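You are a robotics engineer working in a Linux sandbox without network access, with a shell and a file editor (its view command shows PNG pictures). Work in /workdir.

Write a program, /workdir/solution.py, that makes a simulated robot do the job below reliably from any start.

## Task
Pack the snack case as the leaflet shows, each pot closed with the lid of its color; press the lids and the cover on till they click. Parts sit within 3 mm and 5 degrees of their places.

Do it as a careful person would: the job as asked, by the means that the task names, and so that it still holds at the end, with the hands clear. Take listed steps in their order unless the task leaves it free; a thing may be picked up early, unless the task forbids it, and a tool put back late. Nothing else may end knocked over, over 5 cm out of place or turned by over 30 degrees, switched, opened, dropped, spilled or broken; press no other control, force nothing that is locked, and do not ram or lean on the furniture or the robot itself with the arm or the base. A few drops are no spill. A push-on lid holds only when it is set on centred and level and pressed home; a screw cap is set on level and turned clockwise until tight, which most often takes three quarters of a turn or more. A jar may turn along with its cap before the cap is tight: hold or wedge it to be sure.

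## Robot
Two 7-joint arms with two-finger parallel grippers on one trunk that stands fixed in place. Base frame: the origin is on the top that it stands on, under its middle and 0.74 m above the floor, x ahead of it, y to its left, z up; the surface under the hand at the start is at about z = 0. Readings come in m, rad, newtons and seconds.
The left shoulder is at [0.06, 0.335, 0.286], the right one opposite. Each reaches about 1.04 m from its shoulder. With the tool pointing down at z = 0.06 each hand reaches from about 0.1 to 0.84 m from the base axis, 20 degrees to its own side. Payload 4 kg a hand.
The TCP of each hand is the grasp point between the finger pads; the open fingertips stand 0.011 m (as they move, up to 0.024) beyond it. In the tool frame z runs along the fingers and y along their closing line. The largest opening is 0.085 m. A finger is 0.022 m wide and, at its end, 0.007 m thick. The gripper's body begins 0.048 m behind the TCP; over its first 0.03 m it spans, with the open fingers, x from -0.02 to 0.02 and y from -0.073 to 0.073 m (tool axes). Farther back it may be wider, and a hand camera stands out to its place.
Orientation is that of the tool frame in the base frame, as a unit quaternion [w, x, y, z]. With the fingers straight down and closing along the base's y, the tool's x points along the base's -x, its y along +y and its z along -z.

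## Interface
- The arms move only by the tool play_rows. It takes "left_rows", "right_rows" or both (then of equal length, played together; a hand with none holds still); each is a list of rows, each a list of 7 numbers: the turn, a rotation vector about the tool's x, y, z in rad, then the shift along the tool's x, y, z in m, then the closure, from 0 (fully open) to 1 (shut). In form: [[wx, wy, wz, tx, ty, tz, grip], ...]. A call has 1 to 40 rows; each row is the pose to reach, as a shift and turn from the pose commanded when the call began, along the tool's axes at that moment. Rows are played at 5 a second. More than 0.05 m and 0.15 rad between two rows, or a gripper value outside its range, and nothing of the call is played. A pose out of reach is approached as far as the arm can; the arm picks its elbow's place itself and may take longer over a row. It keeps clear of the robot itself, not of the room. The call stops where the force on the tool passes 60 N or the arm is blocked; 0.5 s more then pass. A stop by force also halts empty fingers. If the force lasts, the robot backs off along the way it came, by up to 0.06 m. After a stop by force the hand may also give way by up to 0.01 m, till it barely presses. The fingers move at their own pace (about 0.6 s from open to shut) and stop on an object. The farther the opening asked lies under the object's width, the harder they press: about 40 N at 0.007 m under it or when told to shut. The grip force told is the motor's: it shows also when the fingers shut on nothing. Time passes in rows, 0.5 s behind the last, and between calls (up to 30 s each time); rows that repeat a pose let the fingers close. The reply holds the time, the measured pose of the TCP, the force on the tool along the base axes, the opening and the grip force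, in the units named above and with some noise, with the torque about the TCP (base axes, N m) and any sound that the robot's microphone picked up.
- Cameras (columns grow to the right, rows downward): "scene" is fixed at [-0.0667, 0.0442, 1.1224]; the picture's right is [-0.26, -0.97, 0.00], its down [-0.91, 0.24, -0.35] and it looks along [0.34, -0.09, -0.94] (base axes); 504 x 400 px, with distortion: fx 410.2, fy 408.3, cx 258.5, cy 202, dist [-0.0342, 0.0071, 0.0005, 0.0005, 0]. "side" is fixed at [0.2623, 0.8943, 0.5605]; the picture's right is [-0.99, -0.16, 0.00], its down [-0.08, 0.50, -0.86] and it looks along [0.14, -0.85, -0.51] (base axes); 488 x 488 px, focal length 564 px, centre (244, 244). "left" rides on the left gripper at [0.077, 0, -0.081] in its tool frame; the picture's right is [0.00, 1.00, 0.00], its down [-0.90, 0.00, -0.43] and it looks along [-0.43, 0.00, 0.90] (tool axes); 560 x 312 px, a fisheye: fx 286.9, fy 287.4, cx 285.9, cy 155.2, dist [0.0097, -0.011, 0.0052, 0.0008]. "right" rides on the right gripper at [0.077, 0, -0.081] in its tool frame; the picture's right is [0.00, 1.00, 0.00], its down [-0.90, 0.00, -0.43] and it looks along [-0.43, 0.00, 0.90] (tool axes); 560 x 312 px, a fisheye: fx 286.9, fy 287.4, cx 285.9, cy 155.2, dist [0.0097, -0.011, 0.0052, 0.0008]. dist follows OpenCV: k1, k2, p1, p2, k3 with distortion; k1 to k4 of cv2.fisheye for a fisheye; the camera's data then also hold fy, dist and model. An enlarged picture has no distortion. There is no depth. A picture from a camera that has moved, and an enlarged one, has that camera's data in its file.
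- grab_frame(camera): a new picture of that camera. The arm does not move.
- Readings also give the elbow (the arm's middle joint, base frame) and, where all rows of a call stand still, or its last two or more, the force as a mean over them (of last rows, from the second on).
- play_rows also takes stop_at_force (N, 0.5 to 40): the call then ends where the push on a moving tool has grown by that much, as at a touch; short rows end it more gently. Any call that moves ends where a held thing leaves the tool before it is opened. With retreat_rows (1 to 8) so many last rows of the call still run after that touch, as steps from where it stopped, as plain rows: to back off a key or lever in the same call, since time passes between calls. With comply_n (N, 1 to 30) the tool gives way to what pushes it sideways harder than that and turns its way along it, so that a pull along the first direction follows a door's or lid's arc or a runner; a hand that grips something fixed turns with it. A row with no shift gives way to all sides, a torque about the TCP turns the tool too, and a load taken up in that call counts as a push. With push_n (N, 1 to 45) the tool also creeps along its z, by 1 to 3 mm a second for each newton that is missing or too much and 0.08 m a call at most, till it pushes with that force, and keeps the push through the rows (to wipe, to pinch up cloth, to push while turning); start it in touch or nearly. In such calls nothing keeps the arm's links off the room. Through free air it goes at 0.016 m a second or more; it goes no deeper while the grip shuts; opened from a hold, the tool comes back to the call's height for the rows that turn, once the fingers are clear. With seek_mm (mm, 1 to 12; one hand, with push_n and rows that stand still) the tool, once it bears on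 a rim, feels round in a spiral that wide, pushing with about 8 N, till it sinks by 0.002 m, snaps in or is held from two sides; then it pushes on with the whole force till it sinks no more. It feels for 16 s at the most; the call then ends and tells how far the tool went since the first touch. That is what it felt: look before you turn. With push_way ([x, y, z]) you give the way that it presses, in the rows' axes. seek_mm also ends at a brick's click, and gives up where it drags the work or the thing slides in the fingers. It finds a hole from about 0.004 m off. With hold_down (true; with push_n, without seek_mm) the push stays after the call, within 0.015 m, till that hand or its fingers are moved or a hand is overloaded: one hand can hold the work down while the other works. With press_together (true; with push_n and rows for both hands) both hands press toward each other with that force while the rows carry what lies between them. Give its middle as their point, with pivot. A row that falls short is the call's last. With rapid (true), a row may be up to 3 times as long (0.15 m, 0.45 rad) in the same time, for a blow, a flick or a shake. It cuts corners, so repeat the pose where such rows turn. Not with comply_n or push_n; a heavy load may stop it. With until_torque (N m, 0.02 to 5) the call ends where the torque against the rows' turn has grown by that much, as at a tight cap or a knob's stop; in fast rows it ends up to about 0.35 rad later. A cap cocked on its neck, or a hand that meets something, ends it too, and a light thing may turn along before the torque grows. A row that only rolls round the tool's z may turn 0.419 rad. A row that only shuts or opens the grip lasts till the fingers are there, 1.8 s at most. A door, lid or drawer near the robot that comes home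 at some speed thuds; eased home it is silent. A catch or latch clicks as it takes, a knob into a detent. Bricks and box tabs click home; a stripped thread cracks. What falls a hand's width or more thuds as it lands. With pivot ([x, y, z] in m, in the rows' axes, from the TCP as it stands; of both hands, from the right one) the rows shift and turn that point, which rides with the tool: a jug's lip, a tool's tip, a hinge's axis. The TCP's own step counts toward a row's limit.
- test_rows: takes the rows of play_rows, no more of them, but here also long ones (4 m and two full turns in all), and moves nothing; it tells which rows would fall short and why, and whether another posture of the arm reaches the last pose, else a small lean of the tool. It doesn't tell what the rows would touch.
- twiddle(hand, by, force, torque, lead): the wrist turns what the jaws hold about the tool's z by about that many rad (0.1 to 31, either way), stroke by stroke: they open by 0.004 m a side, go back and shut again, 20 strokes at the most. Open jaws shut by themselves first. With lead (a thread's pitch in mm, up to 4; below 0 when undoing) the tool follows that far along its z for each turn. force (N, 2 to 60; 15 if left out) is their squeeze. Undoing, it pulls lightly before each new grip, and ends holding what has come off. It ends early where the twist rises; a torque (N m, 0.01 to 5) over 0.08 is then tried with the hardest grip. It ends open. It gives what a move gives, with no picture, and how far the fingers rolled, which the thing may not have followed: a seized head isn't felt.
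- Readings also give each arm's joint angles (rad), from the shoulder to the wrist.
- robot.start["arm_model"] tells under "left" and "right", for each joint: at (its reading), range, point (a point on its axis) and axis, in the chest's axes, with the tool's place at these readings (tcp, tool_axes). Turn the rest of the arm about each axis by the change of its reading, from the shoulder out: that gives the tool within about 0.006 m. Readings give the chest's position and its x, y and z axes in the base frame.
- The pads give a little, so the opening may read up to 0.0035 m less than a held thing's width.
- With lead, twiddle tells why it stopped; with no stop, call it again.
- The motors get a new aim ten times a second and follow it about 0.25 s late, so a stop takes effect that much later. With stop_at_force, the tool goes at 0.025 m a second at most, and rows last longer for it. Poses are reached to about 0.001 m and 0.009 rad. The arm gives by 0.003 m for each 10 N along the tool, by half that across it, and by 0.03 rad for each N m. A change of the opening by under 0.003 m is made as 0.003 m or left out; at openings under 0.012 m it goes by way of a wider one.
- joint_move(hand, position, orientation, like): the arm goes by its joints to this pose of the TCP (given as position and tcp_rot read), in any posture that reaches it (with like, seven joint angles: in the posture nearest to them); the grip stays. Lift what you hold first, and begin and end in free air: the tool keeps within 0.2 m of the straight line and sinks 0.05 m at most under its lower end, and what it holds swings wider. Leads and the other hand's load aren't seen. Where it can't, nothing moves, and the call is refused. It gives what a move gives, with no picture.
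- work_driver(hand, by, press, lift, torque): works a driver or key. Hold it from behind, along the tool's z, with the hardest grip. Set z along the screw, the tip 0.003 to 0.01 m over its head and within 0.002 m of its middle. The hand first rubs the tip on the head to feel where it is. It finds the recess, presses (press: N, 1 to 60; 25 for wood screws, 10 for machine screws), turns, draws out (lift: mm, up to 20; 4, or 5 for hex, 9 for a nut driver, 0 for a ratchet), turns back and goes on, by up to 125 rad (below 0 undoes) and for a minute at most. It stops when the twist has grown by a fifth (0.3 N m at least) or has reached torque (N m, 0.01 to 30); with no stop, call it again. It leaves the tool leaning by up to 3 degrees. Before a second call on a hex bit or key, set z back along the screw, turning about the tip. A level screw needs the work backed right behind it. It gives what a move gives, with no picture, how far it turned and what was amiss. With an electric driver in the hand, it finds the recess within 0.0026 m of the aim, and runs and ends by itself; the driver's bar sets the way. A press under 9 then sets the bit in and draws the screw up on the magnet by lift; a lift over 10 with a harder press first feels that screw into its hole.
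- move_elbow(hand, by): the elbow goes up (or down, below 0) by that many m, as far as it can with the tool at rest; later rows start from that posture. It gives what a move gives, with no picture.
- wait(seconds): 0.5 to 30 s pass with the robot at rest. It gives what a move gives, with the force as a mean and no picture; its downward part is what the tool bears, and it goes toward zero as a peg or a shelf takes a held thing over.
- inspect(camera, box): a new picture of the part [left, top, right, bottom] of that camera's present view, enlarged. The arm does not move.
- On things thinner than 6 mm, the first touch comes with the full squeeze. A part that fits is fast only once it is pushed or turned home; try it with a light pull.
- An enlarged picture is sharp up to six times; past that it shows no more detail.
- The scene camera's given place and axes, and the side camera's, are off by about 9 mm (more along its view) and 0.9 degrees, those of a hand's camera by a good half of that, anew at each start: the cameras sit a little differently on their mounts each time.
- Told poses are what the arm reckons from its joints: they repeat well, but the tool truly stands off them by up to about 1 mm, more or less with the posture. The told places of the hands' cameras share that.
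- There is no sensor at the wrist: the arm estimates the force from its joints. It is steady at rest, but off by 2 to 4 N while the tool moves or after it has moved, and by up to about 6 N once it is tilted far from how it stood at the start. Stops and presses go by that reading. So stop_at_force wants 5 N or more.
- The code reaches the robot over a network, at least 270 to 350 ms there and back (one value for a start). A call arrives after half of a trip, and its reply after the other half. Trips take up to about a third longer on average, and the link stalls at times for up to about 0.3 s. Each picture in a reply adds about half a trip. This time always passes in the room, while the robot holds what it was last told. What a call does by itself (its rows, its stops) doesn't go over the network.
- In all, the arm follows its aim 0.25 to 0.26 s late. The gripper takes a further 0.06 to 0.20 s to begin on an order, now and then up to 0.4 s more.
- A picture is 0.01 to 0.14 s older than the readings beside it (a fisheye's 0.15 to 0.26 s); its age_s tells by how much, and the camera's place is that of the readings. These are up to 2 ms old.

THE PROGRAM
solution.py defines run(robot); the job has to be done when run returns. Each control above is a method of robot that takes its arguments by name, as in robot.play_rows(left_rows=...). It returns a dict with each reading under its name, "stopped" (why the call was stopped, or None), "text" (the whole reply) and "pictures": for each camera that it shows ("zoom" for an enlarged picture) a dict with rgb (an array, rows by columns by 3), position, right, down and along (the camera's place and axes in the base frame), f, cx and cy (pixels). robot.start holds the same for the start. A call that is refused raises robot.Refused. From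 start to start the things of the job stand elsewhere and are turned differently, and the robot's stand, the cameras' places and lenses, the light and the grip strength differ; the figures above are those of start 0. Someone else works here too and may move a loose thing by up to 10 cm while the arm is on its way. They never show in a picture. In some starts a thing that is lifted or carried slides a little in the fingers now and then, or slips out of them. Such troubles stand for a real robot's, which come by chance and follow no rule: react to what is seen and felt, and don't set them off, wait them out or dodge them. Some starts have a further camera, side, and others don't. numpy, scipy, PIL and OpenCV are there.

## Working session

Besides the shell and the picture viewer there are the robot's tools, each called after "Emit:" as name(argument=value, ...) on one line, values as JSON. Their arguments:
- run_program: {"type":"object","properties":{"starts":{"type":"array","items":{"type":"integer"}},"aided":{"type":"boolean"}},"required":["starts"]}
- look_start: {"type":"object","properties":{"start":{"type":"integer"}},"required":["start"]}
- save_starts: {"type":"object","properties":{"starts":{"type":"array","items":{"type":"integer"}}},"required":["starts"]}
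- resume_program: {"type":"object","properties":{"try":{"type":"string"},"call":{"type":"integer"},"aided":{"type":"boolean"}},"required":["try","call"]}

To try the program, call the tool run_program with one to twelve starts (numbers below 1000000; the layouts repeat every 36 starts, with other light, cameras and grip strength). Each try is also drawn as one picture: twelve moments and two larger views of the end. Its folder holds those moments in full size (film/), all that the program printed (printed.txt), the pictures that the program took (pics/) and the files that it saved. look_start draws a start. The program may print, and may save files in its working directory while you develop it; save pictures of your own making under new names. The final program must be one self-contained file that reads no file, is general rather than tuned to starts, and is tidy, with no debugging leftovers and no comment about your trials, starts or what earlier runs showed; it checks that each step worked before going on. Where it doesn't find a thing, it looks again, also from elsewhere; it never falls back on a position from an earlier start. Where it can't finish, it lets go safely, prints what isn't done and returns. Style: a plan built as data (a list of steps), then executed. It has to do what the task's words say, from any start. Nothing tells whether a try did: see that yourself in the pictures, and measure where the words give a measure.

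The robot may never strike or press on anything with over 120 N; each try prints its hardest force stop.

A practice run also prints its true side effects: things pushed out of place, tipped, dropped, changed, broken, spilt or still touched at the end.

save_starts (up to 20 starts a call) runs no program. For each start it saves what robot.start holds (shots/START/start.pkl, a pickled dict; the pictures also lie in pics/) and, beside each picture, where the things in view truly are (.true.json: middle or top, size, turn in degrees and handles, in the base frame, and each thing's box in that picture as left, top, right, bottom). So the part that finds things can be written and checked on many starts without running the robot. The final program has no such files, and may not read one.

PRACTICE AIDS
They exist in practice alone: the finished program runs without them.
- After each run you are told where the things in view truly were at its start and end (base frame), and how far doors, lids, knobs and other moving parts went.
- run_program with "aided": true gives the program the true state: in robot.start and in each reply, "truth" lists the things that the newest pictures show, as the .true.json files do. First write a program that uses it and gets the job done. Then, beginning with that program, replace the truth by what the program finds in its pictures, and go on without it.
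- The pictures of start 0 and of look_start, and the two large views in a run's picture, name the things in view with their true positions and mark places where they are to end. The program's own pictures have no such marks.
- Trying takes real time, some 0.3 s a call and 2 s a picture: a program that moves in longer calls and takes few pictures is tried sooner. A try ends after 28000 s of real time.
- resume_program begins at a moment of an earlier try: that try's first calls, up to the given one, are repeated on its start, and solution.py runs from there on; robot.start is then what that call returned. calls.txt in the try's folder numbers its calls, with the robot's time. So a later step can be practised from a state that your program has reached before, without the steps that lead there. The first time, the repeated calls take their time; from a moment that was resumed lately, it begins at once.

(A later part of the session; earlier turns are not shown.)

Emit:
run_program(starts=[1,3,4,5,6,7], aided=true)

```text
start 1: the program ran to its end; ended at 2 s after 4 calls; force stops 0; side effects: none; picture: runs/010_start1/film.png
truly, at the start (base frame, m): snack case middle [0.361, -0.099, 0.028], turned -92.0 degrees; long divider middle [0.298, -0.404, 0.03], turned -90.0 degrees; short divider middle [0.258, -0.404, 0.03], turned -90.0 degrees; short divider middle [0.218, -0.403, 0.03], turned -90.0 degrees; red dip pot middle [0.36, 0.223, 0.023], turned -89.0 degrees; yellow dip pot middle [0.361, 0.138, 0.023], turned -89.0 degrees; blue dip pot middle [0.321, 0.299, 0.023], turned -6.0 degrees; raisin box middle [0.448, 0.194, 0.016], turned -113.0 degrees; mini cracker pack middle [0.449, 0.28, 0.02], turned 148.0 degrees; oat bite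 pack middle [0.171, 0.111, 0.01], turned 52.0 degrees; red dip pot lid middle [0.218, 0.032, 0.006], turned 153.0 degrees; yellow dip pot lid middle [0.269, 0.155, 0.011], turned 109.0 degrees; blue dip pot lid middle [0.225, -0.157, 0.006], turned -70.0 degrees; snack case cover middle [0.407, -0.404, 0.02], turned -90.0 degrees; white tray middle [0.343, -0.404, 0.012], turned -90.0 degrees; white tray middle [0.36, 0.223, 0.006], turned -89.0 degrees
truly, at the end (base frame, m): snack case middle [0.361, -0.099, 0.028], turned -92.0 degrees; long divider middle [0.298, -0.404, 0.03], turned -90.0 degrees; short divider middle [0.258, -0.404, 0.03], turned -90.0 degrees; short divider middle [0.218, -0.403, 0.03], turned -90.0 degrees; red dip pot middle [0.36, 0.223, 0.023], turned -89.0 degrees; yellow dip pot middle [0.361, 0.138, 0.023], turned -89.0 degrees; blue dip pot middle [0.321, 0.299, 0.023], turned -6.0 degrees; raisin box middle [0.448, 0.194, 0.016], turned -113.0 degrees; mini cracker pack middle [0.449, 0.28, 0.02], turned 148.0 degrees; oat bite pack middle [0.171, 0.111, 0.01], turned 52.0 degrees; red dip pot lid middle [0.218, 0.032, 0.006], turned 153.0 degrees; yellow dip pot lid middle [0.269, 0.155, 0.011], turned 109.0 degrees; blue dip pot lid middle [0.225, -0.157, 0.006], turned -70.0 degrees; snack case cover middle [0.407, -0.404, 0.02], turned -90.0 degrees; white tray middle [0.343, -0.404, 0.012], turned -90.0 degrees; white tray middle [0.36, 0.223, 0.006], turned -89.0 degrees
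!! ERROR Setback('the right arm has no clear way')




























































real 2.4005024433135986

start 3: the program ran to its end; ended at 409 s after 292 calls; force stops 0; side effects: none; picture: runs/010_start3/film.png
truly, at the start (base frame, m): snack case middle [0.355, -0.04, 0.028], turned -90.0 degrees; long divider middle [0.303, -0.329, 0.03], turned -87.0 degrees; short divider middle [0.263, -0.332, 0.03], turned -87.0 degrees; short divider middle [0.223, -0.334, 0.03], turned -87.0 degrees; red dip pot middle [0.365, 0.25, 0.023], turned -88.0 degrees; yellow dip pot middle [0.102, 0.14, 0.018], turned 2.0 degrees; blue dip pot middle [0.362, 0.335, 0.023], turned -88.0 degrees; raisin box middle [0.48, 0.206, 0.016], turned 101.0 degrees; mini cracker pack middle [0.23, -0.004, 0.015], turned 96.0 degrees; oat bite pack middle [0.483, 0.438, 0.01], turned 158.0 degrees; red dip pot lid middle [0.336, 0.438, 0.006], turned 22.0 degrees; yellow dip pot lid middle [0.254, 0.356, 0.011], turned -136.0 degrees; blue dip pot lid middle [0.334, 0.174, 0.011], turned 127.0 degrees; snack case cover middle [0.411, -0.323, 0.02], turned -87.0 degrees; leaflet middle [0.641, -0.079, 0.133], turned -91.0 degrees; white tray middle [0.365, 0.25, 0.006], turned -88.0 degrees
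truly, at the end (base frame, m): snack case middle [0.353, -0.046, 0.028], turned -90.0 degrees; long divider middle [0.353, -0.046, 0.027], turned -89.0 degrees; short divider middle [0.353, -0.006, 0.027], turned -180.0 degrees; short divider middle [0.354, -0.085, 0.027], turned 0.0 degrees; red dip pot middle [0.394, 0.034, 0.024], turned 148.0 degrees; yellow dip pot middle [0.203, 0.057, 0.018], turned 74.0 degrees; blue dip pot middle [0.391, -0.126, 0.024], turned -106.0 degrees; raisin box middle [0.386, 0.118, 0.022], turned -166.0 degrees; mini cracker pack middle [0.23, -0.004, 0.015], turned 96.0 degrees; oat bite pack middle [0.434, 0.269, 0.015], turned -169.0 degrees; red dip pot lid middle [0.394, 0.034, 0.041], turned 148.0 degrees; yellow dip pot lid middle [0.203, 0.057, 0.035], turned -122.0 degrees; blue dip pot lid middle [0.391, -0.126, 0.041], turned 120.0 degrees; snack case cover middle [0.412, -0.323, 0.02], turned -87.0 degrees; white tray middle [0.365, 0.25, 0.006], turned -88.0 degrees; leaflet middle [0.641, -0.079, 0.133], turned -91.0 degrees
0.38 -0.  ] 0.79
  352 hover err [-0.8  1.1 -0.9] [-0. -0.  6.] F[-1.6, -0.9, 0.2] w0.0384 g0.1 
     at hover TRUE-exp [0. 0. 0.] yaw 0.0 tilt 0 [0.0, 0.02]
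  357 down err [ 0.1  0.  -0. ] [-0. -0.  4.] F[-0.8, 0.5, 0.7] w0.0384 g0.0 
  358 closed err [-0.3  0.  -0.2] [-0. -0. -3.] F[-0.5, 0.5, 0.6] w0.0288 g4.5 
  360 lifted  F[-0.8, 1.0, -1.4] w0.0288 g4.9 
     lifted TRUE-exp [-0.1  0.1 -0.8] yaw 0.0 tilt 0 [0.072, 0.093]
  !! the left arm has no clear way
  360 over err [167.8 556.9   0.6] [    0.    -0. -1957.] F[-0.8, 1.0, -1.4] w0.0288 g4.9 
     held TRUE-exp [-0.1  0.1 -0.8] yaw 0.0 tilt 0 [0.072, 0.092]
     support TRUE-exp [0. 0. 0.] yaw 0.0 tilt 0 [0.0, 0.056]
  371 touch err [113.5 375.9  44.8] [    5.    -2. -1326.] F[-0.9, 0.7, 0.0] w0.0273 g0.0 stopped in row 39 (left hand): the held thing left the tool; the commanded pose is now the
  373 opened err [113.6 375.9  44.6] [    3.     0. -1326.] F[-0.7, 0.7, -0.1] w0.0344 g0.0 
    !! done TRUE-exp [119. 388.  -1.] yaw -79.0 tilt 0 [0.005, 0.025]
     case TRUE-exp [0. 0. 0.] yaw 0.0 tilt 0 [0.0, 0.056]
cracker pack
  rejected left [ 1.68 -0.  ] 2.22
!! SETBACK the left arm has no clear way
raisin box
  rejected left [ 1.76 -0.  ] 1.0
  grasp left [-1.38 -0.  ] 1.0
  385 hover err [-0.1  0.4 -0. ] [-2.  4.  5.] F[-1.7, -0.3, -0.6] w0.0443 g0.0 
     at hover TRUE-exp [0. 0. 0.] yaw 0.0 tilt 0 [0.005, 0.027]
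  390 down err [ 0.   0.6 -0.2] [-3.  5. -2.] F[-1.4, 0.2, 0.3] w0.0443 g0.1 
  391 closed err [-0.1  0.7 -0.1] [-3. -0. -2.] F[-1.8, 0.1, 0.6] w0.0357 g7.3 
  393 lifted  F[-1.1, 0.5, -0.7] w0.0357 g6.5 
     lifted TRUE-exp [-0.9  0.3  0.1] yaw 0.0 tilt 1 [0.072, 0.095]
  !! the left arm has no clear way
  393 over err [164.8 165.4   0.8] [    0.    -4. -2952.] F[-1.1, 0.5, -0.7] w0.0357 g6.5 
     held TRUE-exp [-0.9  0.3 -0.9] yaw 0.0 tilt 1 [0.072, 0.095]
     support TRUE-exp [0. 0. 0.] yaw 0.0 tilt 0 [0.0, 0.056]
  402 touch err [72.1 72.8 28.5] [    6.    -3. -1270.] F[-1.7, 1.4, -0.3] w0.0357 g6.7 stopped in row 30 (left hand): the force on the tool changed by as much as was asked; the 
  404 opened err [72.1 73.3 28.6] [    8.    -2. -1270.] F[-2.0, 3.0, 0.3] w0.0399 g0.1 
    !! done TRUE-exp [71. 77.  5.] yaw -76.0 tilt 17 [0.005, 0.04]
    !! case TRUE-exp [-2. -7.  0.] yaw 0.0 tilt 0 [0.0, 0.056]
cover
!! SETBACK the left arm has no clear way
!! ERROR Setback('the left arm has no clear way')




























































real 477.1928553581238

start 4: the program ran to its end; ended at 68 s after 53 calls; force stops 0; side effects: none; picture: runs/010_start4/film.png
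truly, at the start (base frame, m): snack case middle [0.377, -0.141, 0.028], turned -88.0 degrees; long divider middle [0.313, -0.427, 0.03], turned -92.0 degrees; short divider middle [0.273, -0.425, 0.03], turned -92.0 degrees; short divider middle [0.233, -0.424, 0.03], turned -92.0 degrees; red dip pot middle [0.345, 0.155, 0.023], turned -90.0 degrees; yellow dip pot middle [0.237, -0.065, 0.018], turned 43.0 degrees; blue dip pot middle [0.308, 0.063, 0.023], turned 80.0 degrees; raisin box middle [0.433, 0.07, 0.016], turned -85.0 degrees; mini cracker pack middle [0.513, 0.125, 0.015], turned 12.0 degrees; oat bite pack middle [0.285, 0.365, 0.01], turned -24.0 degrees; red dip pot lid middle [0.556, 0.227, 0.006], turned 86.0 degrees; yellow dip pot lid middle [0.237, 0.216, 0.011], turned -77.0 degrees; blue dip pot lid middle [0.13, 0.072, 0.006], turned -162.0 degrees; snack case cover middle [0.422, -0.43, 0.02], turned -92.0 degrees; leaflet middle [0.643, -0.178, 0.133], turned -88.0 degrees; white tray middle [0.345, 0.155, 0.006], turned -90.0 degrees
truly, at the end (base frame, m): snack case middle [0.377, -0.141, 0.028], turned -88.0 degrees; long divider middle [0.313, -0.427, 0.03], turned -92.0 degrees; short divider middle [0.273, -0.425, 0.03], turned -92.0 degrees; short divider middle [0.233, -0.424, 0.03], turned -92.0 degrees; red dip pot middle [0.345, 0.155, 0.023], turned -90.0 degrees; yellow dip pot middle [0.237, -0.065, 0.018], turned 43.0 degrees; blue dip pot middle [0.308, 0.063, 0.023], turned 80.0 degrees; raisin box middle [0.433, 0.07, 0.016], turned -85.0 degrees; mini cracker pack middle [0.513, 0.125, 0.015], turned 12.0 degrees; oat bite pack middle [0.285, 0.365, 0.01], turned -24.0 degrees; red dip pot lid middle [0.556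, 0.227, 0.006], turned 86.0 degrees; yellow dip pot lid middle [0.237, 0.216, 0.011], turned -77.0 degrees; blue dip pot lid middle [0.13, 0.072, 0.006], turned -162.0 degrees; snack case cover middle [0.422, -0.43, 0.02], turned -92.0 degrees; leaflet middle [0.643, -0.178, 0.133], turned -88.0 degrees; white tray middle [0.358, -0.428, 0.012], turned -92.0 degrees
look (0.33, 0.6, 0.3) the left arm has no clear way
look (0.33, -0.55, 0.3) the right arm has no clear way
look (0.35, -0.2, 0.3) the right arm has no clear way
!! ERROR Setback('the right arm has no clear way')




























































real 63.787843465805054

start 5: the program ran to its end; ended at 450 s after 496 calls; force stops 0; side effects: none; picture: runs/010_start5/film.png
truly, at the start (base frame, m): snack case middle [0.334, 0.006, 0.028], turned -95.0 degrees; long divider middle [0.3, -0.299, 0.03], turned -93.0 degrees; short divider middle [0.26, -0.297, 0.03], turned -93.0 degrees; short divider middle [0.22, -0.295, 0.03], turned -93.0 degrees; red dip pot middle [0.345, 0.305, 0.023], turned -90.0 degrees; yellow dip pot middle [0.616, 0.274, 0.018], turned 58.0 degrees; blue dip pot middle [0.251, 0.321, 0.023], turned 95.0 degrees; raisin box middle [0.53, 0.249, 0.011], turned -8.0 degrees; mini cracker pack middle [0.449, 0.406, 0.02], turned -136.0 degrees; oat bite pack middle [0.365, 0.199, 0.015], turned -81.0 degrees; red dip pot lid middle [0.16, 0.275, 0.006], turned -106.0 degrees; yellow dip pot lid middle [0.087, 0.105, 0.006], turned 23.0 degrees; blue dip pot lid middle [0.17, 0.11, 0.006], turned -12.0 degrees; snack case cover middle [0.409, -0.304, 0.02], turned -93.0 degrees; leaflet middle [0.638, -0.002, 0.133],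 turned -88.0 degrees; white tray middle [0.345, 0.305, 0.006], turned -90.0 degrees
truly, at the end (base frame, m): snack case middle [0.334, 0.005, 0.028], turned -95.0 degrees; long divider middle [0.334, 0.005, 0.027], turned -95.0 degrees; short divider middle [0.337, 0.045, 0.027], turned -5.0 degrees; short divider middle [0.331, -0.035, 0.027], turned 175.0 degrees; red dip pot middle [0.38, 0.081, 0.024], turned -80.0 degrees; yellow dip pot middle [0.295, 0.008, 0.024], turned -36.0 degrees; blue dip pot middle [0.366, -0.079, 0.024], turned -112.0 degrees; raisin box middle [0.53, 0.249, 0.011], turned -8.0 degrees; mini cracker pack middle [0.449, 0.406, 0.02], turned -136.0 degrees; oat bite pack middle [0.365, 0.199, 0.015], turned -81.0 degrees; red dip pot lid middle [0.16, 0.275, 0.006], turned -106.0 degrees; yellow dip pot lid middle [0.087, 0.105, 0.006], turned 23.0 degrees; blue dip pot lid middle [0.269, 0.019, 0.062], turned -95.0 degrees; snack case cover middle [0.336, 0.005, 0.072], turned 85.0 degrees; white tray middle [0.345, 0.305, 0.006], turned -90.0 degrees; white tray middle [0.344, -0.301, 0.012], turned -93.0 degrees
ected right [0.51 0.17] 2.87
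  rejected right [ 1.82 -0.17] 2.94
  rejected right [-1.85  0.17] 2.96
  rejected right [0.24 0.17] 2.98
  rejected right [0.77 0.17] 2.99
  rejected right [-1.59  0.17] 3.22
  rejected right [-2.37 -0.17] 3.31
  rejected right [0.24 0.35] 3.35
  rejected right [0.51 0.35] 3.38
  rejected right [-2.9  -0.35] 3.58
  rejected right [ 2.86 -0.35] 3.58
  rejected right [ 3.12 -0.35] 3.58
  rejected right [-1.33  0.17] 3.61
  rejected right [-2.64 -0.35] 3.63
  rejected right [ 2.6  -0.35] 3.64
!! SETBACK no grasp
oat bite pack
  rejected right [-1.41 -0.  ] 0.71
!! SETBACK the right arm has no clear way
cracker pack
!! SETBACK the right arm has no clear way
raisin box
!! SETBACK the right arm has no clear way
cover
  rejected right [-1.62 -0.  ] 0.06
  grasp right [ 1.52 -0.  ] 0.06
  407 hover err [0.4 0.3 0.3] [-1. -1. -1.] F[-2.5, -0.6, 1.3] w0.0325 g0.0 
     at hover TRUE-exp [-1.  0.  0.] yaw 0.0 tilt 0 [0.005, 0.035]
  412 down err [-0.8  0.1 -0. ] [-3.  0. -1.] F[1.0, 2.4, 1.7] w0.0325 g0.1 
  413 closed err [-0.8  0.1  0.1] [-1. -1. -1.] F[0.9, 2.4, 1.7] w0.0161 g26.6 
  415 lifted  F[-0.4, 2.4, -0.4] w0.0161 g25.7 
     lifted TRUE-exp [-1.6  0.6 -0.7] yaw 0.0 tilt 0 [0.072, 0.102]
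  423 over err [-0.4  0.2 -0.3] [ 0.  3. -2.] F[-0.1, 2.5, -0.4] w0.0161 g25.7 
     held TRUE-exp [ 0.3 -1.3  0.4] yaw 0.0 tilt 0 [0.071, 0.103]
     support TRUE-exp [0. 0. 0.] yaw 0.0 tilt 0 [0.0, 0.056]
  425 touch err [ 0.2  0.3 15.1] [ 5. 10. -2.] F[-0.4, 1.3, -0.3] w0.0164 g26.6 stopped in row 4 (right hand): the force on the tool changed by as much as was asked; the 
  427 opened err [ 0.2  0.4 15. ] [ 1.  1. -2.] F[0.4, 2.0, -0.7] w0.0315 g0.1 
  432 on top err [1.6 1.1 8.4] [ 1. -1.  3.] F[-1.9, -0.1, 16.0] w0.0 g30.5 
  433 push 8 err [ 0.5 -0.3  8.6] [ 1. -4.  3.] F[0.4, 1.8, 7.6] w0.0 g31.6 
  435 push 16 err [0.4 0.5 8.5] [0. 3. 3.] F[0.7, 1.7, 15.2] w0.0 g31.5 
  437 push 24 err [0.8 1.  8.3] [ 3. -3. -6.] F[1.0, 1.3, 26.9] w0.0 g31.6 
  438 push 32 err [0.9 0.  8.2] [ 4. -4. -3.] F[0.7, 1.8, 31.1] w0.0 g31.3 
  440 push 39 err [1.2 0.6 8. ] [4. 1. 3.] F[1.2, 1.6, 39.4] w0.0 g31.0 
  442 push 45 err [1.  0.9 8. ] [ 1. -4.  3.] F[0.8, 0.8, 44.7] w0.0 g31.3 
  443 eased err [0.4 0.4 8.1] [ 1. -4.  3.] F[2.9, 2.0, 39.5] w0.0 g31.2 
    !! done TRUE-exp [2. 0. 9.] yaw 0.0 tilt 6 [0.048, 0.097]
     case TRUE-exp [0. 0. 0.] yaw 0.0 tilt 0 [0.0, 0.056]




























































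real 793.0093564987183

start 6: the program ran to its end; ended at 286 s after 172 calls; force stops 0; side effects: none; picture: runs/010_start6/film.png
truly, at the start (base frame, m): snack case middle [0.348, -0.017, 0.028], turned -91.0 degrees; long divider middle [0.306, -0.305, 0.03], turned -88.0 degrees; short divider middle [0.266, -0.306, 0.03], turned -88.0 degrees; short divider middle [0.226, -0.307, 0.03], turned -88.0 degrees; red dip pot middle [0.346, 0.303, 0.023], turned -90.0 degrees; yellow dip pot middle [0.145, 0.231, 0.018], turned 178.0 degrees; blue dip pot middle [0.345, 0.388, 0.023], turned -90.0 degrees; raisin box middle [0.573, 0.292, 0.011], turned 112.0 degrees; mini cracker pack middle [0.068, 0.223, 0.015], turned 70.0 degrees; oat bite pack middle [0.46, 0.517, 0.01], turned -137.0 degrees; red dip pot lid middle [0.141, 0.427, 0.006], turned 2.0 degrees; yellow dip pot lid middle [0.445, 0.379, 0.011], turned -33.0 degrees; blue dip pot lid middle [0.147, -0.095, 0.006], turned -53.0 degrees; snack case cover middle [0.415, -0.302, 0.02], turned -88.0 degrees; white tray middle [0.346, 0.303, 0.006], turned -90.0 degrees; leaflet middle [0.635, 0.01, 0.133], turned -90.0 degrees
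truly, at the end (base frame, m): 
[-0.6  0.1  0.5] [-2. -1. -1.] F[-0.4, 0.8, 0.9] w0.0465 g0.0 
     done TRUE-exp [-0.   0.3  0. ] yaw -45.0 tilt 0 [0.006, 0.042]
     case TRUE-exp [0. 0. 0.] yaw 0.0 tilt 0 [0.0, 0.056]
red pot
  grasp right [ 2.09 -0.  ] 0.56
  227 hover err [ 0.3 -0.2  0.1] [ 0. -0.  2.] F[-3.8, 0.2, -0.5] w0.0505 g0.1 
     at hover TRUE-exp [0. 0. 0.] yaw 0.0 tilt 0 [0.005, 0.041]
  232 down err [ 0.7 -0.4 -0.3] [ 0. -0.  2.] F[0.3, 0.1, 1.8] w0.0505 g0.1 
  234 closed err [ 0.8 -0.3  0.2] [ 0. -0.  2.] F[0.3, 0.3, 2.0] w0.0409 g3.3 
  236 lifted  F[-0.3, 0.4, -1.1] w0.0409 g3.8 
     lifted TRUE-exp [ 0.9  0.4 -0.6] yaw -0.0 tilt 0 [0.072, 0.108]
  241 over err [-0.5  0.1  0. ] [ 3. -3. -7.] F[-0.5, 1.2, -0.6] w0.0409 g3.5 
     held TRUE-exp [-0.9  0.3 -0.8] yaw 0.5 tilt 0 [0.071, 0.107]
     support TRUE-exp [0. 0. 0.] yaw 0.0 tilt 0 [0.0, 0.056]
  246 touch err [-0.7  0.   0.2] [ 1. -2.  3.] F[-0.4, 1.6, 2.5] w0.0409 g3.1 
  247 opened err [-0.8  0.2 -0.9] [ 1. -2.  3.] F[0.7, 1.3, 0.4] w0.0465 g0.0 
     done TRUE-exp [-1.4 -0.3  0. ] yaw -75.0 tilt 0 [0.006, 0.042]
     case TRUE-exp [0. 0. 0.] yaw 0.0 tilt 0 [0.0, 0.056]
blue lid
  grasp left [ 0.12 -0.  ] 0.3
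  262 hover err [-0.9 -0.1  0.1] [-0.  0. -4.] F[-1.3, 0.7, -1.3] w0.0568 g0.0 
     at hover TRUE-exp [0. 0. 0.] yaw 0.0 tilt 0 [0.0, 0.011]
  267 down err [-0.9  0.  -0.3] [-0.  0. -4.] F[-2.7, -0.6, 1.0] w0.0568 g0.1 
  268 closed err [-1.1  0.1  0.4] [-0.  0. -4.] F[-2.3, -0.8, 1.7] w0.0492 g19.0 
  270 lifted  F[0.2, 0.7, -1.7] w0.0492 g18.6 
     lifted TRUE-exp [-0.4  1.8 -1.2] yaw 0.0 tilt 0 [0.072, 0.083]
  !! the left arm has no clear way
  270 over err [-239.7    2.3    1.1] [2.000e+00 1.000e+00 2.492e+03] F[0.2, 0.7, -1.7] w0.0492 g18.6 
     held TRUE-exp [-0.4  1.8 -1.2] yaw 0.0 tilt 0 [0.072, 0.083]
     support TRUE-exp [0. 0. 0.] yaw 0.0 tilt 0 [0.006, 0.042]
  correcting [-0.4  1.8 -1.2]
  278 touch err [-134.     1.7   36.5] [   0.  -19. 1393.] F[-1.7, 1.3, -1.9] w0.0492 g19.0 left hand out of reach, approached as far as the arm can: row 1 (row 1: joint 3, 7 at its 
  280 opened err [-134.2    1.4   36.1] [  -3.  -10. 1393.] F[-2.0, -0.4, -2.5] w0.0531 g0.1 
  285 on top err [-100.3   -2.    36.1] [ 18. -39.  18.] F[-0.1, 2.0, -1.0] w0.0 g30.8 left hand out of reach, approached as far as the arm can: row 5 (row 5: joint 3, 7 at its 
!! ERROR Refused('row 1 steps farther than a row can; nothing moved')




























































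real 317.84263849258423

start 7: the program ran to its end; ended at 461 s after 275 calls; force stops 0; side effects: none; picture: runs/010_start7/film.png
truly, at the start (base frame, m): snack case middle [0.362, -0.08, 0.028], turned -89.0 degrees; long divider middle [0.297, -0.387, 0.03], turned -86.0 degrees; short divider middle [0.257, -0.39, 0.03], turned -86.0 degrees; short divider middle [0.217, -0.393, 0.03], turned -86.0 degrees; red dip pot middle [0.345, 0.205, 0.023], turned -90.0 degrees; yellow dip pot middle [0.433, 0.138, 0.023], turned -114.0 degrees; blue dip pot middle [0.368, 0.297, 0.023], turned -117.0 degrees; raisin box middle [0.489, 0.005, 0.011], turned -108.0 degrees; mini cracker pack middle [0.588, 0.165, 0.015], turned 94.0 degrees; oat bite pack middle [0.526, 0.395, 0.01], turned -162.0 degrees; red dip pot lid middle [0.049, 0.141, 0.006], turned -160.0 degrees; yellow dip pot lid middle [0.179, -0.066, 0.006], turned -74.0 degrees; blue dip pot lid middle [0.263, 0.197, 0.011], turned 131.0 degrees; snack case cover middle [0.405, -0.379, 0.02], turned -86.0 degrees; leaflet middle [0.637, -0.114, 0.133], turned -89.0 degrees; white tray middle [0.345, 0.205, 0.006], turned -90.0 degrees
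truly, at the end (base frame, m): snack case middle [0.363, -0.08, 0.028], turned -89.0 degrees; long divider middle [0.363, -0.08, 0.027], turned -89.0 degrees; short divider middle [0.361, -0.041, 0.027], turned 1.0 degrees; short divider middle [0.364, -0.12, 0.027], turned -179.0 degrees; red dip pot middle [0.401, 0.0, 0.024], turned 120.0 degrees; yellow dip pot middle [0.32, -0.077, 0.024], turned -105.0 degrees; blue dip pot middle [0.401, -0.16, 0.024], turned 30.0 degrees; raisin box middle [0.489, 0.005, 0.011], turned -108.0 degrees; mini cracker pack middle [0.483, 0.027, 0.037], turned -168.0 degrees; oat bite pack middle [0.325, -0.16, 0.016], turned -89.0 degrees; red dip pot lid middle [0.401, 0.0, 0.041], turned 165.0 degrees; yellow dip pot lid middle [0.32, -0.077, 0.041], turned 59.0 degrees; blue dip pot lid middle [0.401, -0.16, 0.041], turned 179.0 degrees; snack case cover middle [0.405, -0.379, 0.02], turned -86.0 degrees; leaflet middle [0.637, -0.114, 0.133], turned -89.0 degrees; white tray middle [0.345, 0.205, 0.006], turned -90.0 degrees
-3.  3.  0.] F[0.4, -0.8, -1.8] w0.0 g25.5 
    !! done TRUE-exp [-2.  -1.   0.5] yaw 45.0 tilt 0 [0.035, 0.046]
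     case TRUE-exp [0. 0. 0.] yaw 0.0 tilt 0 [0.0, 0.056]
oat bite pack
  grasp left [-2.83 -0.  ] 0.84
  404 hover err [-0.1 -0.2 -0.8] [ 4.  3. -3.] F[-0.4, 1.3, 0.2] w0.0376 g0.0 
     at hover TRUE-exp [0. 0. 0.] yaw 0.0 tilt 0 [0.0, 0.02]
  409 down err [0.  0.  0.3] [ 4.  1. -3.] F[0.1, 0.1, 0.9] w0.0376 g0.0 
  411 closed err [-0.3 -0.1  1.2] [ 4.  1. -3.] F[0.1, 0.0, 1.5] w0.0288 g5.5 
  412 lifted  F[0.8, -1.0, -0.7] w0.0288 g5.6 
     lifted TRUE-exp [ 0.2  0.2 -0.3] yaw 0.0 tilt 0 [0.072, 0.092]
  419 over err [ 1.   0.2 -1.3] [-3. -0. -2.] F[2.1, 0.5, -0.1] w0.0288 g5.3 
     held TRUE-exp [-0.5  0.3  0.5] yaw -0.1 tilt 0 [0.07, 0.09]
     support TRUE-exp [0. 0. 0.] yaw 0.0 tilt 0 [0.0, 0.056]
  424 touch err [0.9 0.1 0.6] [-3. -0. -2.] F[0.8, -0.1, 1.7] w0.0288 g5.5 stopped in row 13 (left hand): the force on the tool changed by as much as was asked; the 
  426 opened err [0.8 0.1 0.5] [ 4. -4. -0.] F[0.5, 0.4, 1.0] w0.0344 g0.0 
     done TRUE-exp [0.6 0.7 0. ] yaw 0.0 tilt 0 [0.006, 0.026]
     case TRUE-exp [0. 0. 0.] yaw 0.0 tilt 0 [0.0, 0.056]
cracker pack
  grasp left [-1.5 -0. ] 0.97
  433 hover err [-1.6 -0.4 -0.4] [1. 1. 5.] F[0.7, -1.2, -0.5] w0.0504 g0.0 
     at hover TRUE-exp [0. 0. 0.] yaw 0.0 tilt 0 [0.0, 0.03]
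  438 down err [0.4 0.4 0.3] [3. 3. 5.] F[1.2, 0.2, 0.1] w0.0504 g0.0 
  440 closed err [0.4 0.4 0.2] [3. 0. 5.] F[1.1, -0.4, 1.0] w0.0407 g3.4 
  441 lifted  F[0.2, 0.1, -2.2] w0.0407 g3.4 
     lifted TRUE-exp [ 0.7  0.5 -0.1] yaw 0.0 tilt 0 [0.073, 0.103]
  !! the left arm has no clear way
  441 over err [184.7 245.2   1.3] [   -0.     4. -3084.] F[0.2, 0.1, -2.2] w0.0407 g3.4 
     held TRUE-exp [ 0.7  0.5 -1.1] yaw 0.0 tilt 0 [0.072, 0.103]
     support TRUE-exp [0. 0. 0.] yaw 0.0 tilt 0 [0.0, 0.056]
  453 touch err [ 79.5 106.7  29.6] [   -2.    -2. -1348.] F[1.6, -0.1, 0.2] w0.0407 g3.6 left hand out of reach, approached as far as the arm can: row 37 (row 37: joint 7 at its e
  455 opened err [ 79.5 106.9  29.6] [   -2.    -2. -1348.] F[1.8, -0.1, 0.3] w0.0464 g0.0 
    !! done TRUE-exp [ 80.  106.3  16. ] yaw -79.0 tilt 0 [0.022, 0.052]
     case TRUE-exp [0. 0. 0.] yaw 0.0 tilt 0 [0.0, 0.056]
raisin box
!! SETBACK no grasp
cover
!! SETBACK the left arm has no clear way
!! ERROR Setback('the left arm has no clear way')




























































real 511.63458251953125
```

```bash
cd /workdir; for s in 3 5 6 7; do echo == $s; grep -nE '!!|^look|^calib|snap|left the tool' runs/010_start$s/printed.txt | cut -c1-170 | head -24; done; python3 - <<'EOF'
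import pickle,numpy as np
for s in range(0,36,3):
    d=pickle.load(open(f'shots/{s}/start.pkl','rb'))
    print(s,d['left_position'],d['left_joint angles'],d['right_position'],d['right_joint angles'])
for h in ('left','right'):
    m=d['arm_model'][h]
    print(m)
print(d['text'])
EOF
```

```text
== 3
1:look (0.35, 0.25, 0.3) the left arm has no clear way
2:calib 0 0.1188403445677652 the left arm has no clear way
3:look (0.33, -0.55, 0.3) the right arm has no clear way
4:calib 1 6.283185307179586 the right arm has no clear way
14:    !! held TRUE-exp [ 0.7 -0.4 -5.4] yaw 0.3 tilt 1 [0.064, 0.109]
60:    !! held TRUE-exp [ 0.6  1.1 -2.8] yaw -0.8 tilt 1 [0.069, 0.106]
75:  !! the right arm has no clear way
81:    !! done TRUE-exp [-111.   95.   -6.] yaw -17.0 tilt 0 [0.0, 0.036]
116:  266 push 24 err [ 0.6  0.3 -1.7] [ 1. -2.  0.] F[-2.7, 0.5, 23.8] w0.0 g24.9 heard: snap
135:  301 push 16 err [ 0.1  0.8 -1.4] [ 2. -1. -1.] F[-1.0, 0.5, 14.2] w0.0 g24.9 heard: snap
156:  344 push 24 err [ 0.6 -0.9 -0.6] [-3. -8. -1.] F[-2.5, 1.1, 24.8] w0.0 g24.6 heard: snap
158:    !! done TRUE-exp [ 3.  -2.   0.5] yaw -1.0 tilt 0 [0.035, 0.046]
168:  !! the left arm has no clear way
172:  371 touch err [113.5 375.9  44.8] [    5.    -2. -1326.] F[-0.9, 0.7, 0.0] w0.0273 g0.0 stopped in row 39 (left hand): the held thing left the tool; the commanded p
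174:    !! done TRUE-exp [119. 388.  -1.] yaw -79.0 tilt 0 [0.005, 0.025]
178:!! SETBACK the left arm has no clear way
188:  !! the left arm has no clear way
194:    !! done TRUE-exp [71. 77.  5.] yaw -76.0 tilt 17 [0.005, 0.04]
195:    !! case TRUE-exp [-2. -7.  0.] yaw 0.0 tilt 0 [0.0, 0.056]
197:!! SETBACK the left arm has no clear way
198:!! ERROR Setback('the left arm has no clear way')
== 5
1:look (0.35, 0.25, 0.3) the left arm has no clear way
2:calib 0 0.0036924676543152145 the left arm has no clear way
3:look (0.33, -0.55, 0.3) the right arm has no clear way
72:    !! lifted TRUE-exp [ 69.2 -23.9 -72.4] yaw 0.9 tilt 0 [0.0, 0.036]
73:  !! LOST at lift
115:  !! the right arm has no clear way
129:    !! done TRUE-exp [-100.    97.    16.5] yaw 14.0 tilt 24 [0.042, 0.072]
162:!! SETBACK no grasp
194:!! SETBACK no grasp
197:!! SETBACK the right arm has no clear way
199:!! SETBACK the right arm has no clear way
201:!! SETBACK the right arm has no clear way
224:    !! done TRUE-exp [2. 0. 9.] yaw 0.0 tilt 6 [0.048, 0.097]
== 6
1:look (0.33, 0.6, 0.3) the left arm has no clear way
2:calib 0 0.08221535997121869 the left arm has no clear way
3:calib 1 6.216267446058051 the right arm has no clear way
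13:    !! held TRUE-exp [-1.5 -0.  -6.5] yaw 0.1 tilt 0 [0.065, 0.107]
103:  !! the left arm has no clear way
111:!! ERROR Refused('row 1 steps farther than a row can; nothing moved')
== 7
1:calib 1 0.10163448837754825 the right arm has no clear way
26:    !! held TRUE-exp [ 0.1 -0.4 -0.5] yaw 0.0 tilt 2 [0.068, 0.115]
108:  300 push 24 err [ 0.5  0.3 -1.4] [-0. -4.  2.] F[0.8, -2.1, 22.5] w0.0 g21.8 heard: snap
110:    !! done TRUE-exp [-3.   0.   0.5] yaw -31.0 tilt 0 [0.035, 0.046]
128:  346 push 24 err [ 0.4 -1.  -1.7] [-1. -2. -4.] F[-0.9, 2.4, 24.3] w0.0 g22.4 heard: snap
130:    !! done TRUE-exp [-3.   3.   0.5] yaw -16.0 tilt 0 [0.035, 0.046]
147:  390 push 16 err [ 0.6  0.3 -1.6] [ 5. -2.  2.] F[-1.0, -2.2, 15.5] w0.0 g22.3 heard: snap
149:    !! done TRUE-exp [-2.  -1.   0.5] yaw 45.0 tilt 0 [0.035, 0.046]
174:  !! the left arm has no clear way
180:    !! done TRUE-exp [ 80.  106.3  16. ] yaw -79.0 tilt 0 [0.022, 0.052]
183:!! SETBACK no grasp
185:!! SETBACK the left arm has no clear way
186:!! ERROR Setback('the left arm has no clear way')
0 [0.4401, 0.1323, 0.2931] [0.009, 0.379, -0.672, 1.524, 0.239, 1.323, 2.436] [0.4297, -0.1644, 0.308] [-0.089, 0.312, -0.688, 1.56, 0.201, 1.342, 2.522]
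3 [0.5059, 0.3841, 0.2486] [0.401, 0.447, 0.782, 1.595, -0.332, 1.232, -2.698] [0.4493, -0.0961, 0.2471] [0.22, 0.442, -0.473, 1.545, 0.209, 1.206, 2.414]
6 [0.4299, 0.3328, 0.2665] [-0.942, 0.698, -1.587, 1.751, 0.703, 1.44, 2.381] [0.3755, -0.0226, 0.2788] [0.731, 0.342, -0.054, 1.534, 0.019, 1.267, 2.354]
9 [0.497, 0.5137, 0.3021] [0.187, 0.517, 0.981, 1.388, -0.426, 1.457, -2.363] [0.3711, 0.0553, 0.2798] [0.89, 0.468, 0.002, 1.333, -0.002, 1.342, 2.255]
12 [0.4236, 0.1779, 0.2646] [-0.194, 0.349, -0.792, 1.691, 0.262, 1.213, 2.48] [0.4398, -0.1356, 0.3055] [-0.003, 0.368, -0.682, 1.499, 0.236, 1.358, 2.447]
15 [0.4475, 0.1056, 0.2732] [0.141, 0.422, -0.569, 1.506, 0.232, 1.281, 2.405] [0.5343, -0.4235, 0.2575] [0.363, 0.565, 0.937, 1.456, -0.457, 1.351, -2.543]
18 [0.5411, 0.0509, 0.356] [0.403, 0.639, -0.293, 0.826, 0.175, 1.696, 2.522] [0.2262, -0.6266, 0.343] [-1.454, 0.093, -0.431, 1.656, 0.04, 1.403, -2.124]
21 [0.4304, 0.1638, 0.2978] [-0.087, 0.321, -0.686, 1.583, 0.208, 1.311, 2.512] [0.4665, -0.2793, 0.3079] [-0.672, 0.529, -1.272, 1.538, 0.508, 1.45, 2.517]
24 [0.4048, 0.2167, 0.3018] [-0.658, 0.517, -1.477, 1.688, 0.52, 1.422, 2.246] [0.4278, -0.1691, 0.3062] [-0.161, 0.323, -0.777, 1.573, 0.23, 1.34, 2.498]
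27 [0.4372, 0.1414, 0.2856] [-0.017, 0.372, -0.677, 1.56, 0.236, 1.295, 2.45] [0.4185, -0.1908, 0.3496] [-0.244, 0.253, -0.794, 1.508, 0.18, 1.456, 2.587]
30 [0.4777, 0.2589, 0.2866] [-0.475, 0.457, -0.969, 1.548, 0.382, 1.34, 2.608] [0.4999, -0.2124, 0.254] [-0.284, 0.536, -0.867, 1.518, 0.417, 1.283, 2.51]
33 [0.4344, 0.1501, 0.2984] [-0.028, 0.34, -0.656, 1.552, 0.211, 1.323, 2.489] [0.4648, -0.2816, 0.2712] [-0.716, 0.702, -1.47, 1.628, 0.703, 1.461, 2.325]
{'at': [-0.0281, 0.33982, -0.65694, 1.55195, 0.21188, 1.32244, 2.48866], 'range': [[-3.05433, 3.05433], [-2.19911, 2.19911], [-3.05433, 3.05433], [0.03491, 2.53073], [-3.05433, 3.05433], [-2.04204, 2.04204], [-3.05433, 3.05433]], 'point': [[0.06, 0.33, -0.1283], [0.0598, 0.3354, 0.0], [0.1297, 0.3437, 0.1984], [0.1963, 0.3405, 0.398], [0.3532, 0.2126, 0.3481], [0.4346, 0.15, 0.322], [0.4345, 0.1499, 0.1545]], 'axis': [[0.0, 0.0, -1.0], [-0.0281, 0.9996, 0.0], [0.3331, 0.0094, 0.9428], [0.5533, 0.8077, -0.2035], [0.7696, -0.5892, -0.246], [0.608, 0.794, 0.0003], [0.0001, 0.0003, -1.0]], 'slides': [False, False, False, False, False, False, False], 'tcp': [0.4345, 0.15, 0.0125], 'tool_axes': [[-1.0, 0.0006, -0.0001], [0.0006, 1.0, 0.0003], [0.0001, 0.0003, -1.0]]}
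{'at': [-0.71506, 0.70215, -1.46992, 1.62909, 0.70267, 1.46136, 2.32513], 'range': [[-3.05433, 3.05433], [-2.19911, 2.19911], [-3.05433, 3.05433], [0.03491, 2.53073], [-3.05433, 3.05433], [-2.04204, 2.04204], [-3.05433, 3.05433]], 'point': [[0.06, -0.33, -0.1283], [0.0565, -0.3341, 0.0], [0.1549, -0.428, 0.1607], [0.2542, -0.5134, 0.3254], [0.3929, -0.3588, 0.3067], [0.4649, -0.2819, 0.2951], [0.4647, -0.2818, 0.1276]], 'axis': [[0.0, 0.0, 1.0], [0.6556, 0.7551, 0.0], [-0.4877, 0.4234, -0.7635], [-0.5075, 0.574, 0.6426], [-0.6807, -0.7243, 0.1094], [-0.7287, 0.6849, 0.0003], [0.0003, -0.0001, 1.0]], 'slides': [False, False, False, False, False, False, False], 'tcp': [0.4647, -0.2817, -0.0144], 'tool_axes': [[-1.0, 0.0001, 0.0003], [0.0001, 1.0, 0.0001], [-0.0003, 0.0001, -1.0]]}
t: 0.0
left_position: [0.4344, 0.1501, 0.2984]
left_tcp_rot: [0.0, 0.0, 1.0, 0.0]
left_wrist_force: [0.0, 0.0, 0.0]
left_torque: [0.0, 0.0, 0.0]
left_grip_width: 0.0853
left_gripper_force: 0.1
left_joint angles: [-0.028, 0.34, -0.656, 1.552, 0.211, 1.323, 2.489]
left_elbow: [0.1959, 0.3409, 0.6841]
right_position: [0.4648, -0.2816, 0.2712]
right_tcp_rot: [0.0, 0.0, 1.0, 0.0]
right_wrist_force: [0.0, 0.0, 0.0]
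right_torque: [0.0, 0.0, 0.0]
right_grip_width: 0.0853
right_gripper_force: 0.1
right_joint angles: [-0.716, 0.702, -1.47, 1.628, 0.703, 1.461, 2.325]
right_elbow: [0.2539, -0.5131, 0.611]
chest position: [0.0, 0.0001, 0.2858]
chest axes: [[1.0, 0.0004, 0.0], [-0.0004, 1.0, 0.0], [0.0, 0.0, 1.0]]
```

```bash
cd /workdir && sed -n 5,19p runs/010_start3/printed.txt | cut -c1-200; sed -n 52,66p runs/010_start3/printed.txt | cut -c1-200; echo; sed -n 64,86p runs/010_start5/printed.txt | cut -c1-220; echo;  sed -n 4,18p runs/010_start6/printed.txt | cut -c1-200;  sed -n 17,31p runs/010_start7/printed.txt | cut -c1-200; sed -n 93,112p runs/010_start7/printed.txt | cut -c1-200
```

```text
long divider
  grasp left [1.62 0.17] 0.29
  70 hover err [0.9 0.1 0.7] [ 4.  3. -3.] F[-1.1, 0.8, -0.3] w0.0195 g0.0 
     at hover TRUE-exp [0. 0. 0.] yaw 0.0 tilt 0 [0.009, 0.051]
  75 down err [ 1.5 -0.4  0.4] [-4.  1.  7.] F[-1.8, -0.2, -0.4] w0.0195 g0.0 
  76 closed err [ 1.  -0.5  0.7] [-4.  3.  4.] F[-2.3, 0.0, -0.6] w0.0027 g29.7 
  78 lifted  F[-0.6, 0.4, -1.1] w0.0027 g29.9 
     lifted TRUE-exp [ 0.4 -1.2 -0.1] yaw -0.2 tilt 0 [0.073, 0.115]
  82 over err [-0.1 -0.3 -0.9] [-1. -4. -1.] F[-1.0, 0.1, -1.0] w0.0027 g29.3 
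    !! held TRUE-exp [ 0.7 -0.4 -5.4] yaw 0.3 tilt 1 [0.064, 0.109]
     support TRUE-exp [0. 0. 0.] yaw 0.0 tilt 0 [0.0, 0.056]
  correcting [ 0.7 -0.4 -5.4]
  88 touch err [ 0.1 -0.8  0.2] [-7. -7. -1.] F[-0.3, -0.5, 0.1] w0.0027 g29.5 stopped in row 13 (left hand): the force on the tool changed by as much as was asked; the 
  90 opened err [0.2 0.2 0.4] [ 1.  1. -2.] F[-0.5, -0.7, -0.5] w0.0189 g0.2 
     done TRUE-exp [-1. -1. -0.] yaw 0.0 tilt 0 [0.006, 0.048]
  grasp left [-2.06 -0.  ] 0.5
  147 hover err [ 0.1 -0.2 -0.7] [ 1. -6.  2.] F[-0.3, -1.4, 0.1] w0.05 g0.0 
     at hover TRUE-exp [0. 0. 0.] yaw 0.0 tilt 0 [0.005, 0.041]
  152 down err [ 0.6 -0.2  0.2] [ 1. -6.  2.] F[-0.7, -0.6, -0.1] w0.05 g0.0 
  153 closed err [ 0.2 -0.2  0. ] [ 1. -6.  2.] F[-1.3, -0.5, 0.4] w0.0407 g3.8 
  155 lifted  F[0.0, -1.1, -0.5] w0.0407 g3.9 
     lifted TRUE-exp [0.2 0.1 0.6] yaw 0.0 tilt 0 [0.073, 0.109]
  160 over err [-1.1 -0.3  0.8] [-1.  2. -1.] F[-1.0, 0.6, -1.4] w0.0407 g3.9 
    !! held TRUE-exp [ 0.6  1.1 -2.8] yaw -0.8 tilt 1 [0.069, 0.106]
     support TRUE-exp [0. 0. 0.] yaw 0.0 tilt 0 [0.0, 0.056]
  correcting [ 0.6  1.1 -2.8]
  166 touch err [ 0.1 -0.   0.3] [-1.  2. -1.] F[-1.8, 0.5, 0.5] w0.0407 g4.1 
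  167 opened err [ 0.1 -0.   0.3] [-1.  2. -1.] F[-1.8, 0.3, 0.6] w0.046 g0.0 
     done TRUE-exp [-1.  0.  0.] yaw -16.0 tilt 0 [0.006, 0.042]
     case TRUE-exp [0. 0. 0.] yaw 0.0 tilt 0 [0.0, 0.056]

     case TRUE-exp [0. 0. 0.] yaw 0.0 tilt 0 [0.0, 0.056]
yellow pot
  grasp left [ 1.01 -0.  ] 0.27
  196 hover err [0.6 0.4 1.8] [-4. -5. -2.] F[-1.6, -0.8, -0.9] w0.05 g0.0 
     at hover TRUE-exp [0. 0. 0.] yaw 0.0 tilt 0 [0.0, 0.036]
  201 down err [0.4 0.  0.4] [-4. -5. -2.] F[-1.7, 0.2, 0.5] w0.05 g0.1 
  202 closed err [0.2 0.2 1.3] [-4. -5. -2.] F[0.0, -0.4, -0.6] w0.0388 g0.0 
  204 lifted  F[-1.6, -0.8, -0.5] w0.0388 g0.1 
    !! lifted TRUE-exp [ 69.2 -23.9 -72.4] yaw 0.9 tilt 0 [0.0, 0.036]
  !! LOST at lift
yellow pot
  grasp left [2.34 0.52] 3.07
  209 hover err [-0.1 -0.6  0.3] [ 2. -1.  2.] F[-0.2, -1.5, 0.3] w0.05 g0.1 
     at hover TRUE-exp [0. 0. 0.] yaw 0.0 tilt 0 [0.0, 0.036]
  214 down err [-0.2  0.2 -0.1] [ 2. -1.  2.] F[-0.1, -0.7, 0.2] w0.05 g0.1 
  215 closed err [-0.2  0.4  0.4] [ 3. -4.  3.] F[-0.3, -0.8, 0.5] w0.0403 g3.5 
  216 lifted  F[-0.4, -1.9, 0.5] w0.0403 g4.3 
     lifted TRUE-exp [ 0.6 -0.4  0.1] yaw 0.0 tilt 0 [0.072, 0.108]
  222 over err [0.3 0.4 0.3] [-6.  5.  0.] F[-2.0, -0.7, -0.2] w0.0403 g4.9 
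     held TRUE-exp [ 0.3 -0.6  0. ] yaw -0.8 tilt 0 [0.072, 0.108]
     support TRUE-exp [0. 0. 0.] yaw 0.0 tilt 0 [0.0, 0.056]
  227 touch err [-0.1  0.5  0.6] [2. 2. 0.] F[0.4, -1.2, 0.3] w0.0403 g4.2 
  228 opened err [-0.1  0.6  0.6] [2. 2. 0.] F[0.7, -0.9, -0.5] w0.0458 g0.0 

long divider
  grasp left [ 1.61 -0.  ] 0.12
  79 hover err [1.8 0.  0.9] [ 1. -4.  2.] F[-1.8, 1.6, -0.1] w0.0188 g0.0 
     at hover TRUE-exp [0. 0. 0.] yaw 0.0 tilt 0 [0.009, 0.051]
  84 down err [-0.4  0.  -0.3] [ 1.  4. -1.] F[-1.5, 0.2, 1.6] w0.0188 g0.1 
  85 closed err [-0.1  0.1  0.1] [ 1.  1. -1.] F[-0.4, -1.1, 2.0] w0.0026 g34.0 
  87 lifted  F[-0.3, -2.3, -3.2] w0.0026 g33.2 
     lifted TRUE-exp [-1.2  0.2 -1.1] yaw -0.0 tilt 0 [0.072, 0.115]
  92 over err [ 0.4  0.  -0.4] [ 4.  1. -2.] F[-1.5, -0.8, -0.3] w0.0026 g33.3 
    !! held TRUE-exp [-1.5 -0.  -6.5] yaw 0.1 tilt 0 [0.065, 0.107]
     support TRUE-exp [0. 0. 0.] yaw 0.0 tilt 0 [0.0, 0.056]
  correcting [-1.5 -0.  -6.5]
  98 touch err [-0.3 -0.3 -1.2] [1. 4. 0.] F[-0.9, 0.2, 2.8] w0.0026 g34.4 stopped in row 13 (left hand): the force on the tool changed by as much as was asked; the 
  99 opened err [-0.3 -0.2 -1.2] [0. 3. 0.] F[-0.3, 0.0, 1.7] w0.0188 g0.0 
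     done TRUE-exp [ 0.  0. -0.] yaw 0.0 tilt 0 [0.006, 0.048]
first short divider
  grasp left [1.64 0.17] 0.65
  120 hover err [-0.6 -0.2 -1.1] [ 4. -1.  1.] F[-0.2, -0.5, 0.4] w0.0189 g0.1 
     at hover TRUE-exp [0. 0. 0.] yaw 0.0 tilt 0 [0.009, 0.051]
  125 down err [ 0.1 -0.3 -0.5] [ 4. -1.  1.] F[0.1, 0.4, 1.9] w0.0189 g0.2 
  127 closed err [-0.  -0.3 -0.1] [ 3. -2.  1.] F[0.3, 0.3, 2.1] w0.0027 g27.8 
  128 lifted  F[0.0, -0.3, -1.1] w0.0027 g27.4 
     lifted TRUE-exp [ 0.5 -0.2 -0.1] yaw 0.0 tilt 0 [0.072, 0.114]
  134 over err [ 0.7  0.5 -0.8] [ 0. -2.  1.] F[1.6, -0.4, -0.6] w0.0027 g27.2 
    !! held TRUE-exp [ 0.1 -0.4 -0.5] yaw 0.0 tilt 2 [0.068, 0.115]
     support TRUE-exp [0. 0. 0.] yaw 0.0 tilt 0 [0.0, 0.056]
  139 touch err [ 1.  -0.6  1.6] [-1. -4.  0.] F[0.6, 0.8, 0.8] w0.0027 g27.3 stopped in row 14 (left hand): the force on the tool changed by as much as was asked; the 
  141 opened err [ 0.9 -0.6  1.4] [-1. -4.  0.] F[0.7, 0.3, 0.9] w0.0189 g0.0 
     done TRUE-exp [-0.3 -1.   0. ] yaw 0.0 tilt 0 [0.006, 0.048]
     case TRUE-exp [1. 0. 0.] yaw 0.0 tilt 0 [0.0, 0.056]
  grasp right [ 3.07 -0.  ] 0.27
  270 hover err [-1.  -0.3 -0.2] [-0. -2.  8.] F[-0.3, -1.7, -1.4] w0.0567 g0.0 
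     at hover TRUE-exp [0. 0. 0.] yaw -1.0 tilt 0 [0.005, 0.016]
  275 down err [ 0.1  0.  -0.2] [ 2. -2.  6.] F[-0.6, -1.1, -1.3] w0.0567 g0.1 
  276 closed err [0.1 0.  0.1] [ 2. -2.  6.] F[-0.5, -1.1, -1.3] w0.0483 g18.1 
  278 lifted  F[1.3, -1.9, 0.0] w0.0483 g18.0 
     lifted TRUE-exp [0.2 0.2 0. ] yaw 0.0 tilt 0 [0.071, 0.082]
  283 over err [-1.2 -0.7 -0.6] [-2.  4.  0.] F[0.5, 0.6, -2.0] w0.0483 g18.0 
     held TRUE-exp [0.3 0.9 0.2] yaw -0.7 tilt 0 [0.071, 0.082]
     support TRUE-exp [0. 0. 0.] yaw 0.0 tilt 0 [0.006, 0.042]
  287 touch err [-1.  -0.3  1.9] [-2.  4.  0.] F[0.1, -0.5, 1.3] w0.0483 g18.0 stopped in row 8 (right hand): the force on the tool changed by as much as was asked; the 
  289 opened err [-0.5  0.3  2. ] [ 7. -1. -1.] F[-0.3, -0.2, -1.2] w0.0536 g0.0 
  295 on top err [ 0.1 -0.2 -0. ] [-3.  3. -0.] F[1.1, 0.0, 1.0] w0.0 g21.5 
  296 push 8 err [ 0.9  0.2 -0.2] [-2. -1. -0.] F[-0.3, -0.4, 7.9] w0.0 g21.8 
  298 push 16 err [ 0.7  0.2 -0.4] [ 4. -9.  2.] F[0.7, -0.9, 15.0] w0.0 g22.4 
  300 push 24 err [ 0.5  0.3 -1.4] [-0. -4.  2.] F[0.8, -2.1, 22.5] w0.0 g21.8 heard: snap
  301 eased err [-2.2 -0.4 -0. ] [-3.  7. -7.] F[0.0, -0.1, 1.1] w0.0 g25.5 
    !! done TRUE-exp [-3.   0.   0.5] yaw -31.0 tilt 0 [0.035, 0.046]
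     case TRUE-exp [0. 0. 0.] yaw 0.0 tilt 0 [0.0, 0.056]
yellow lid
```

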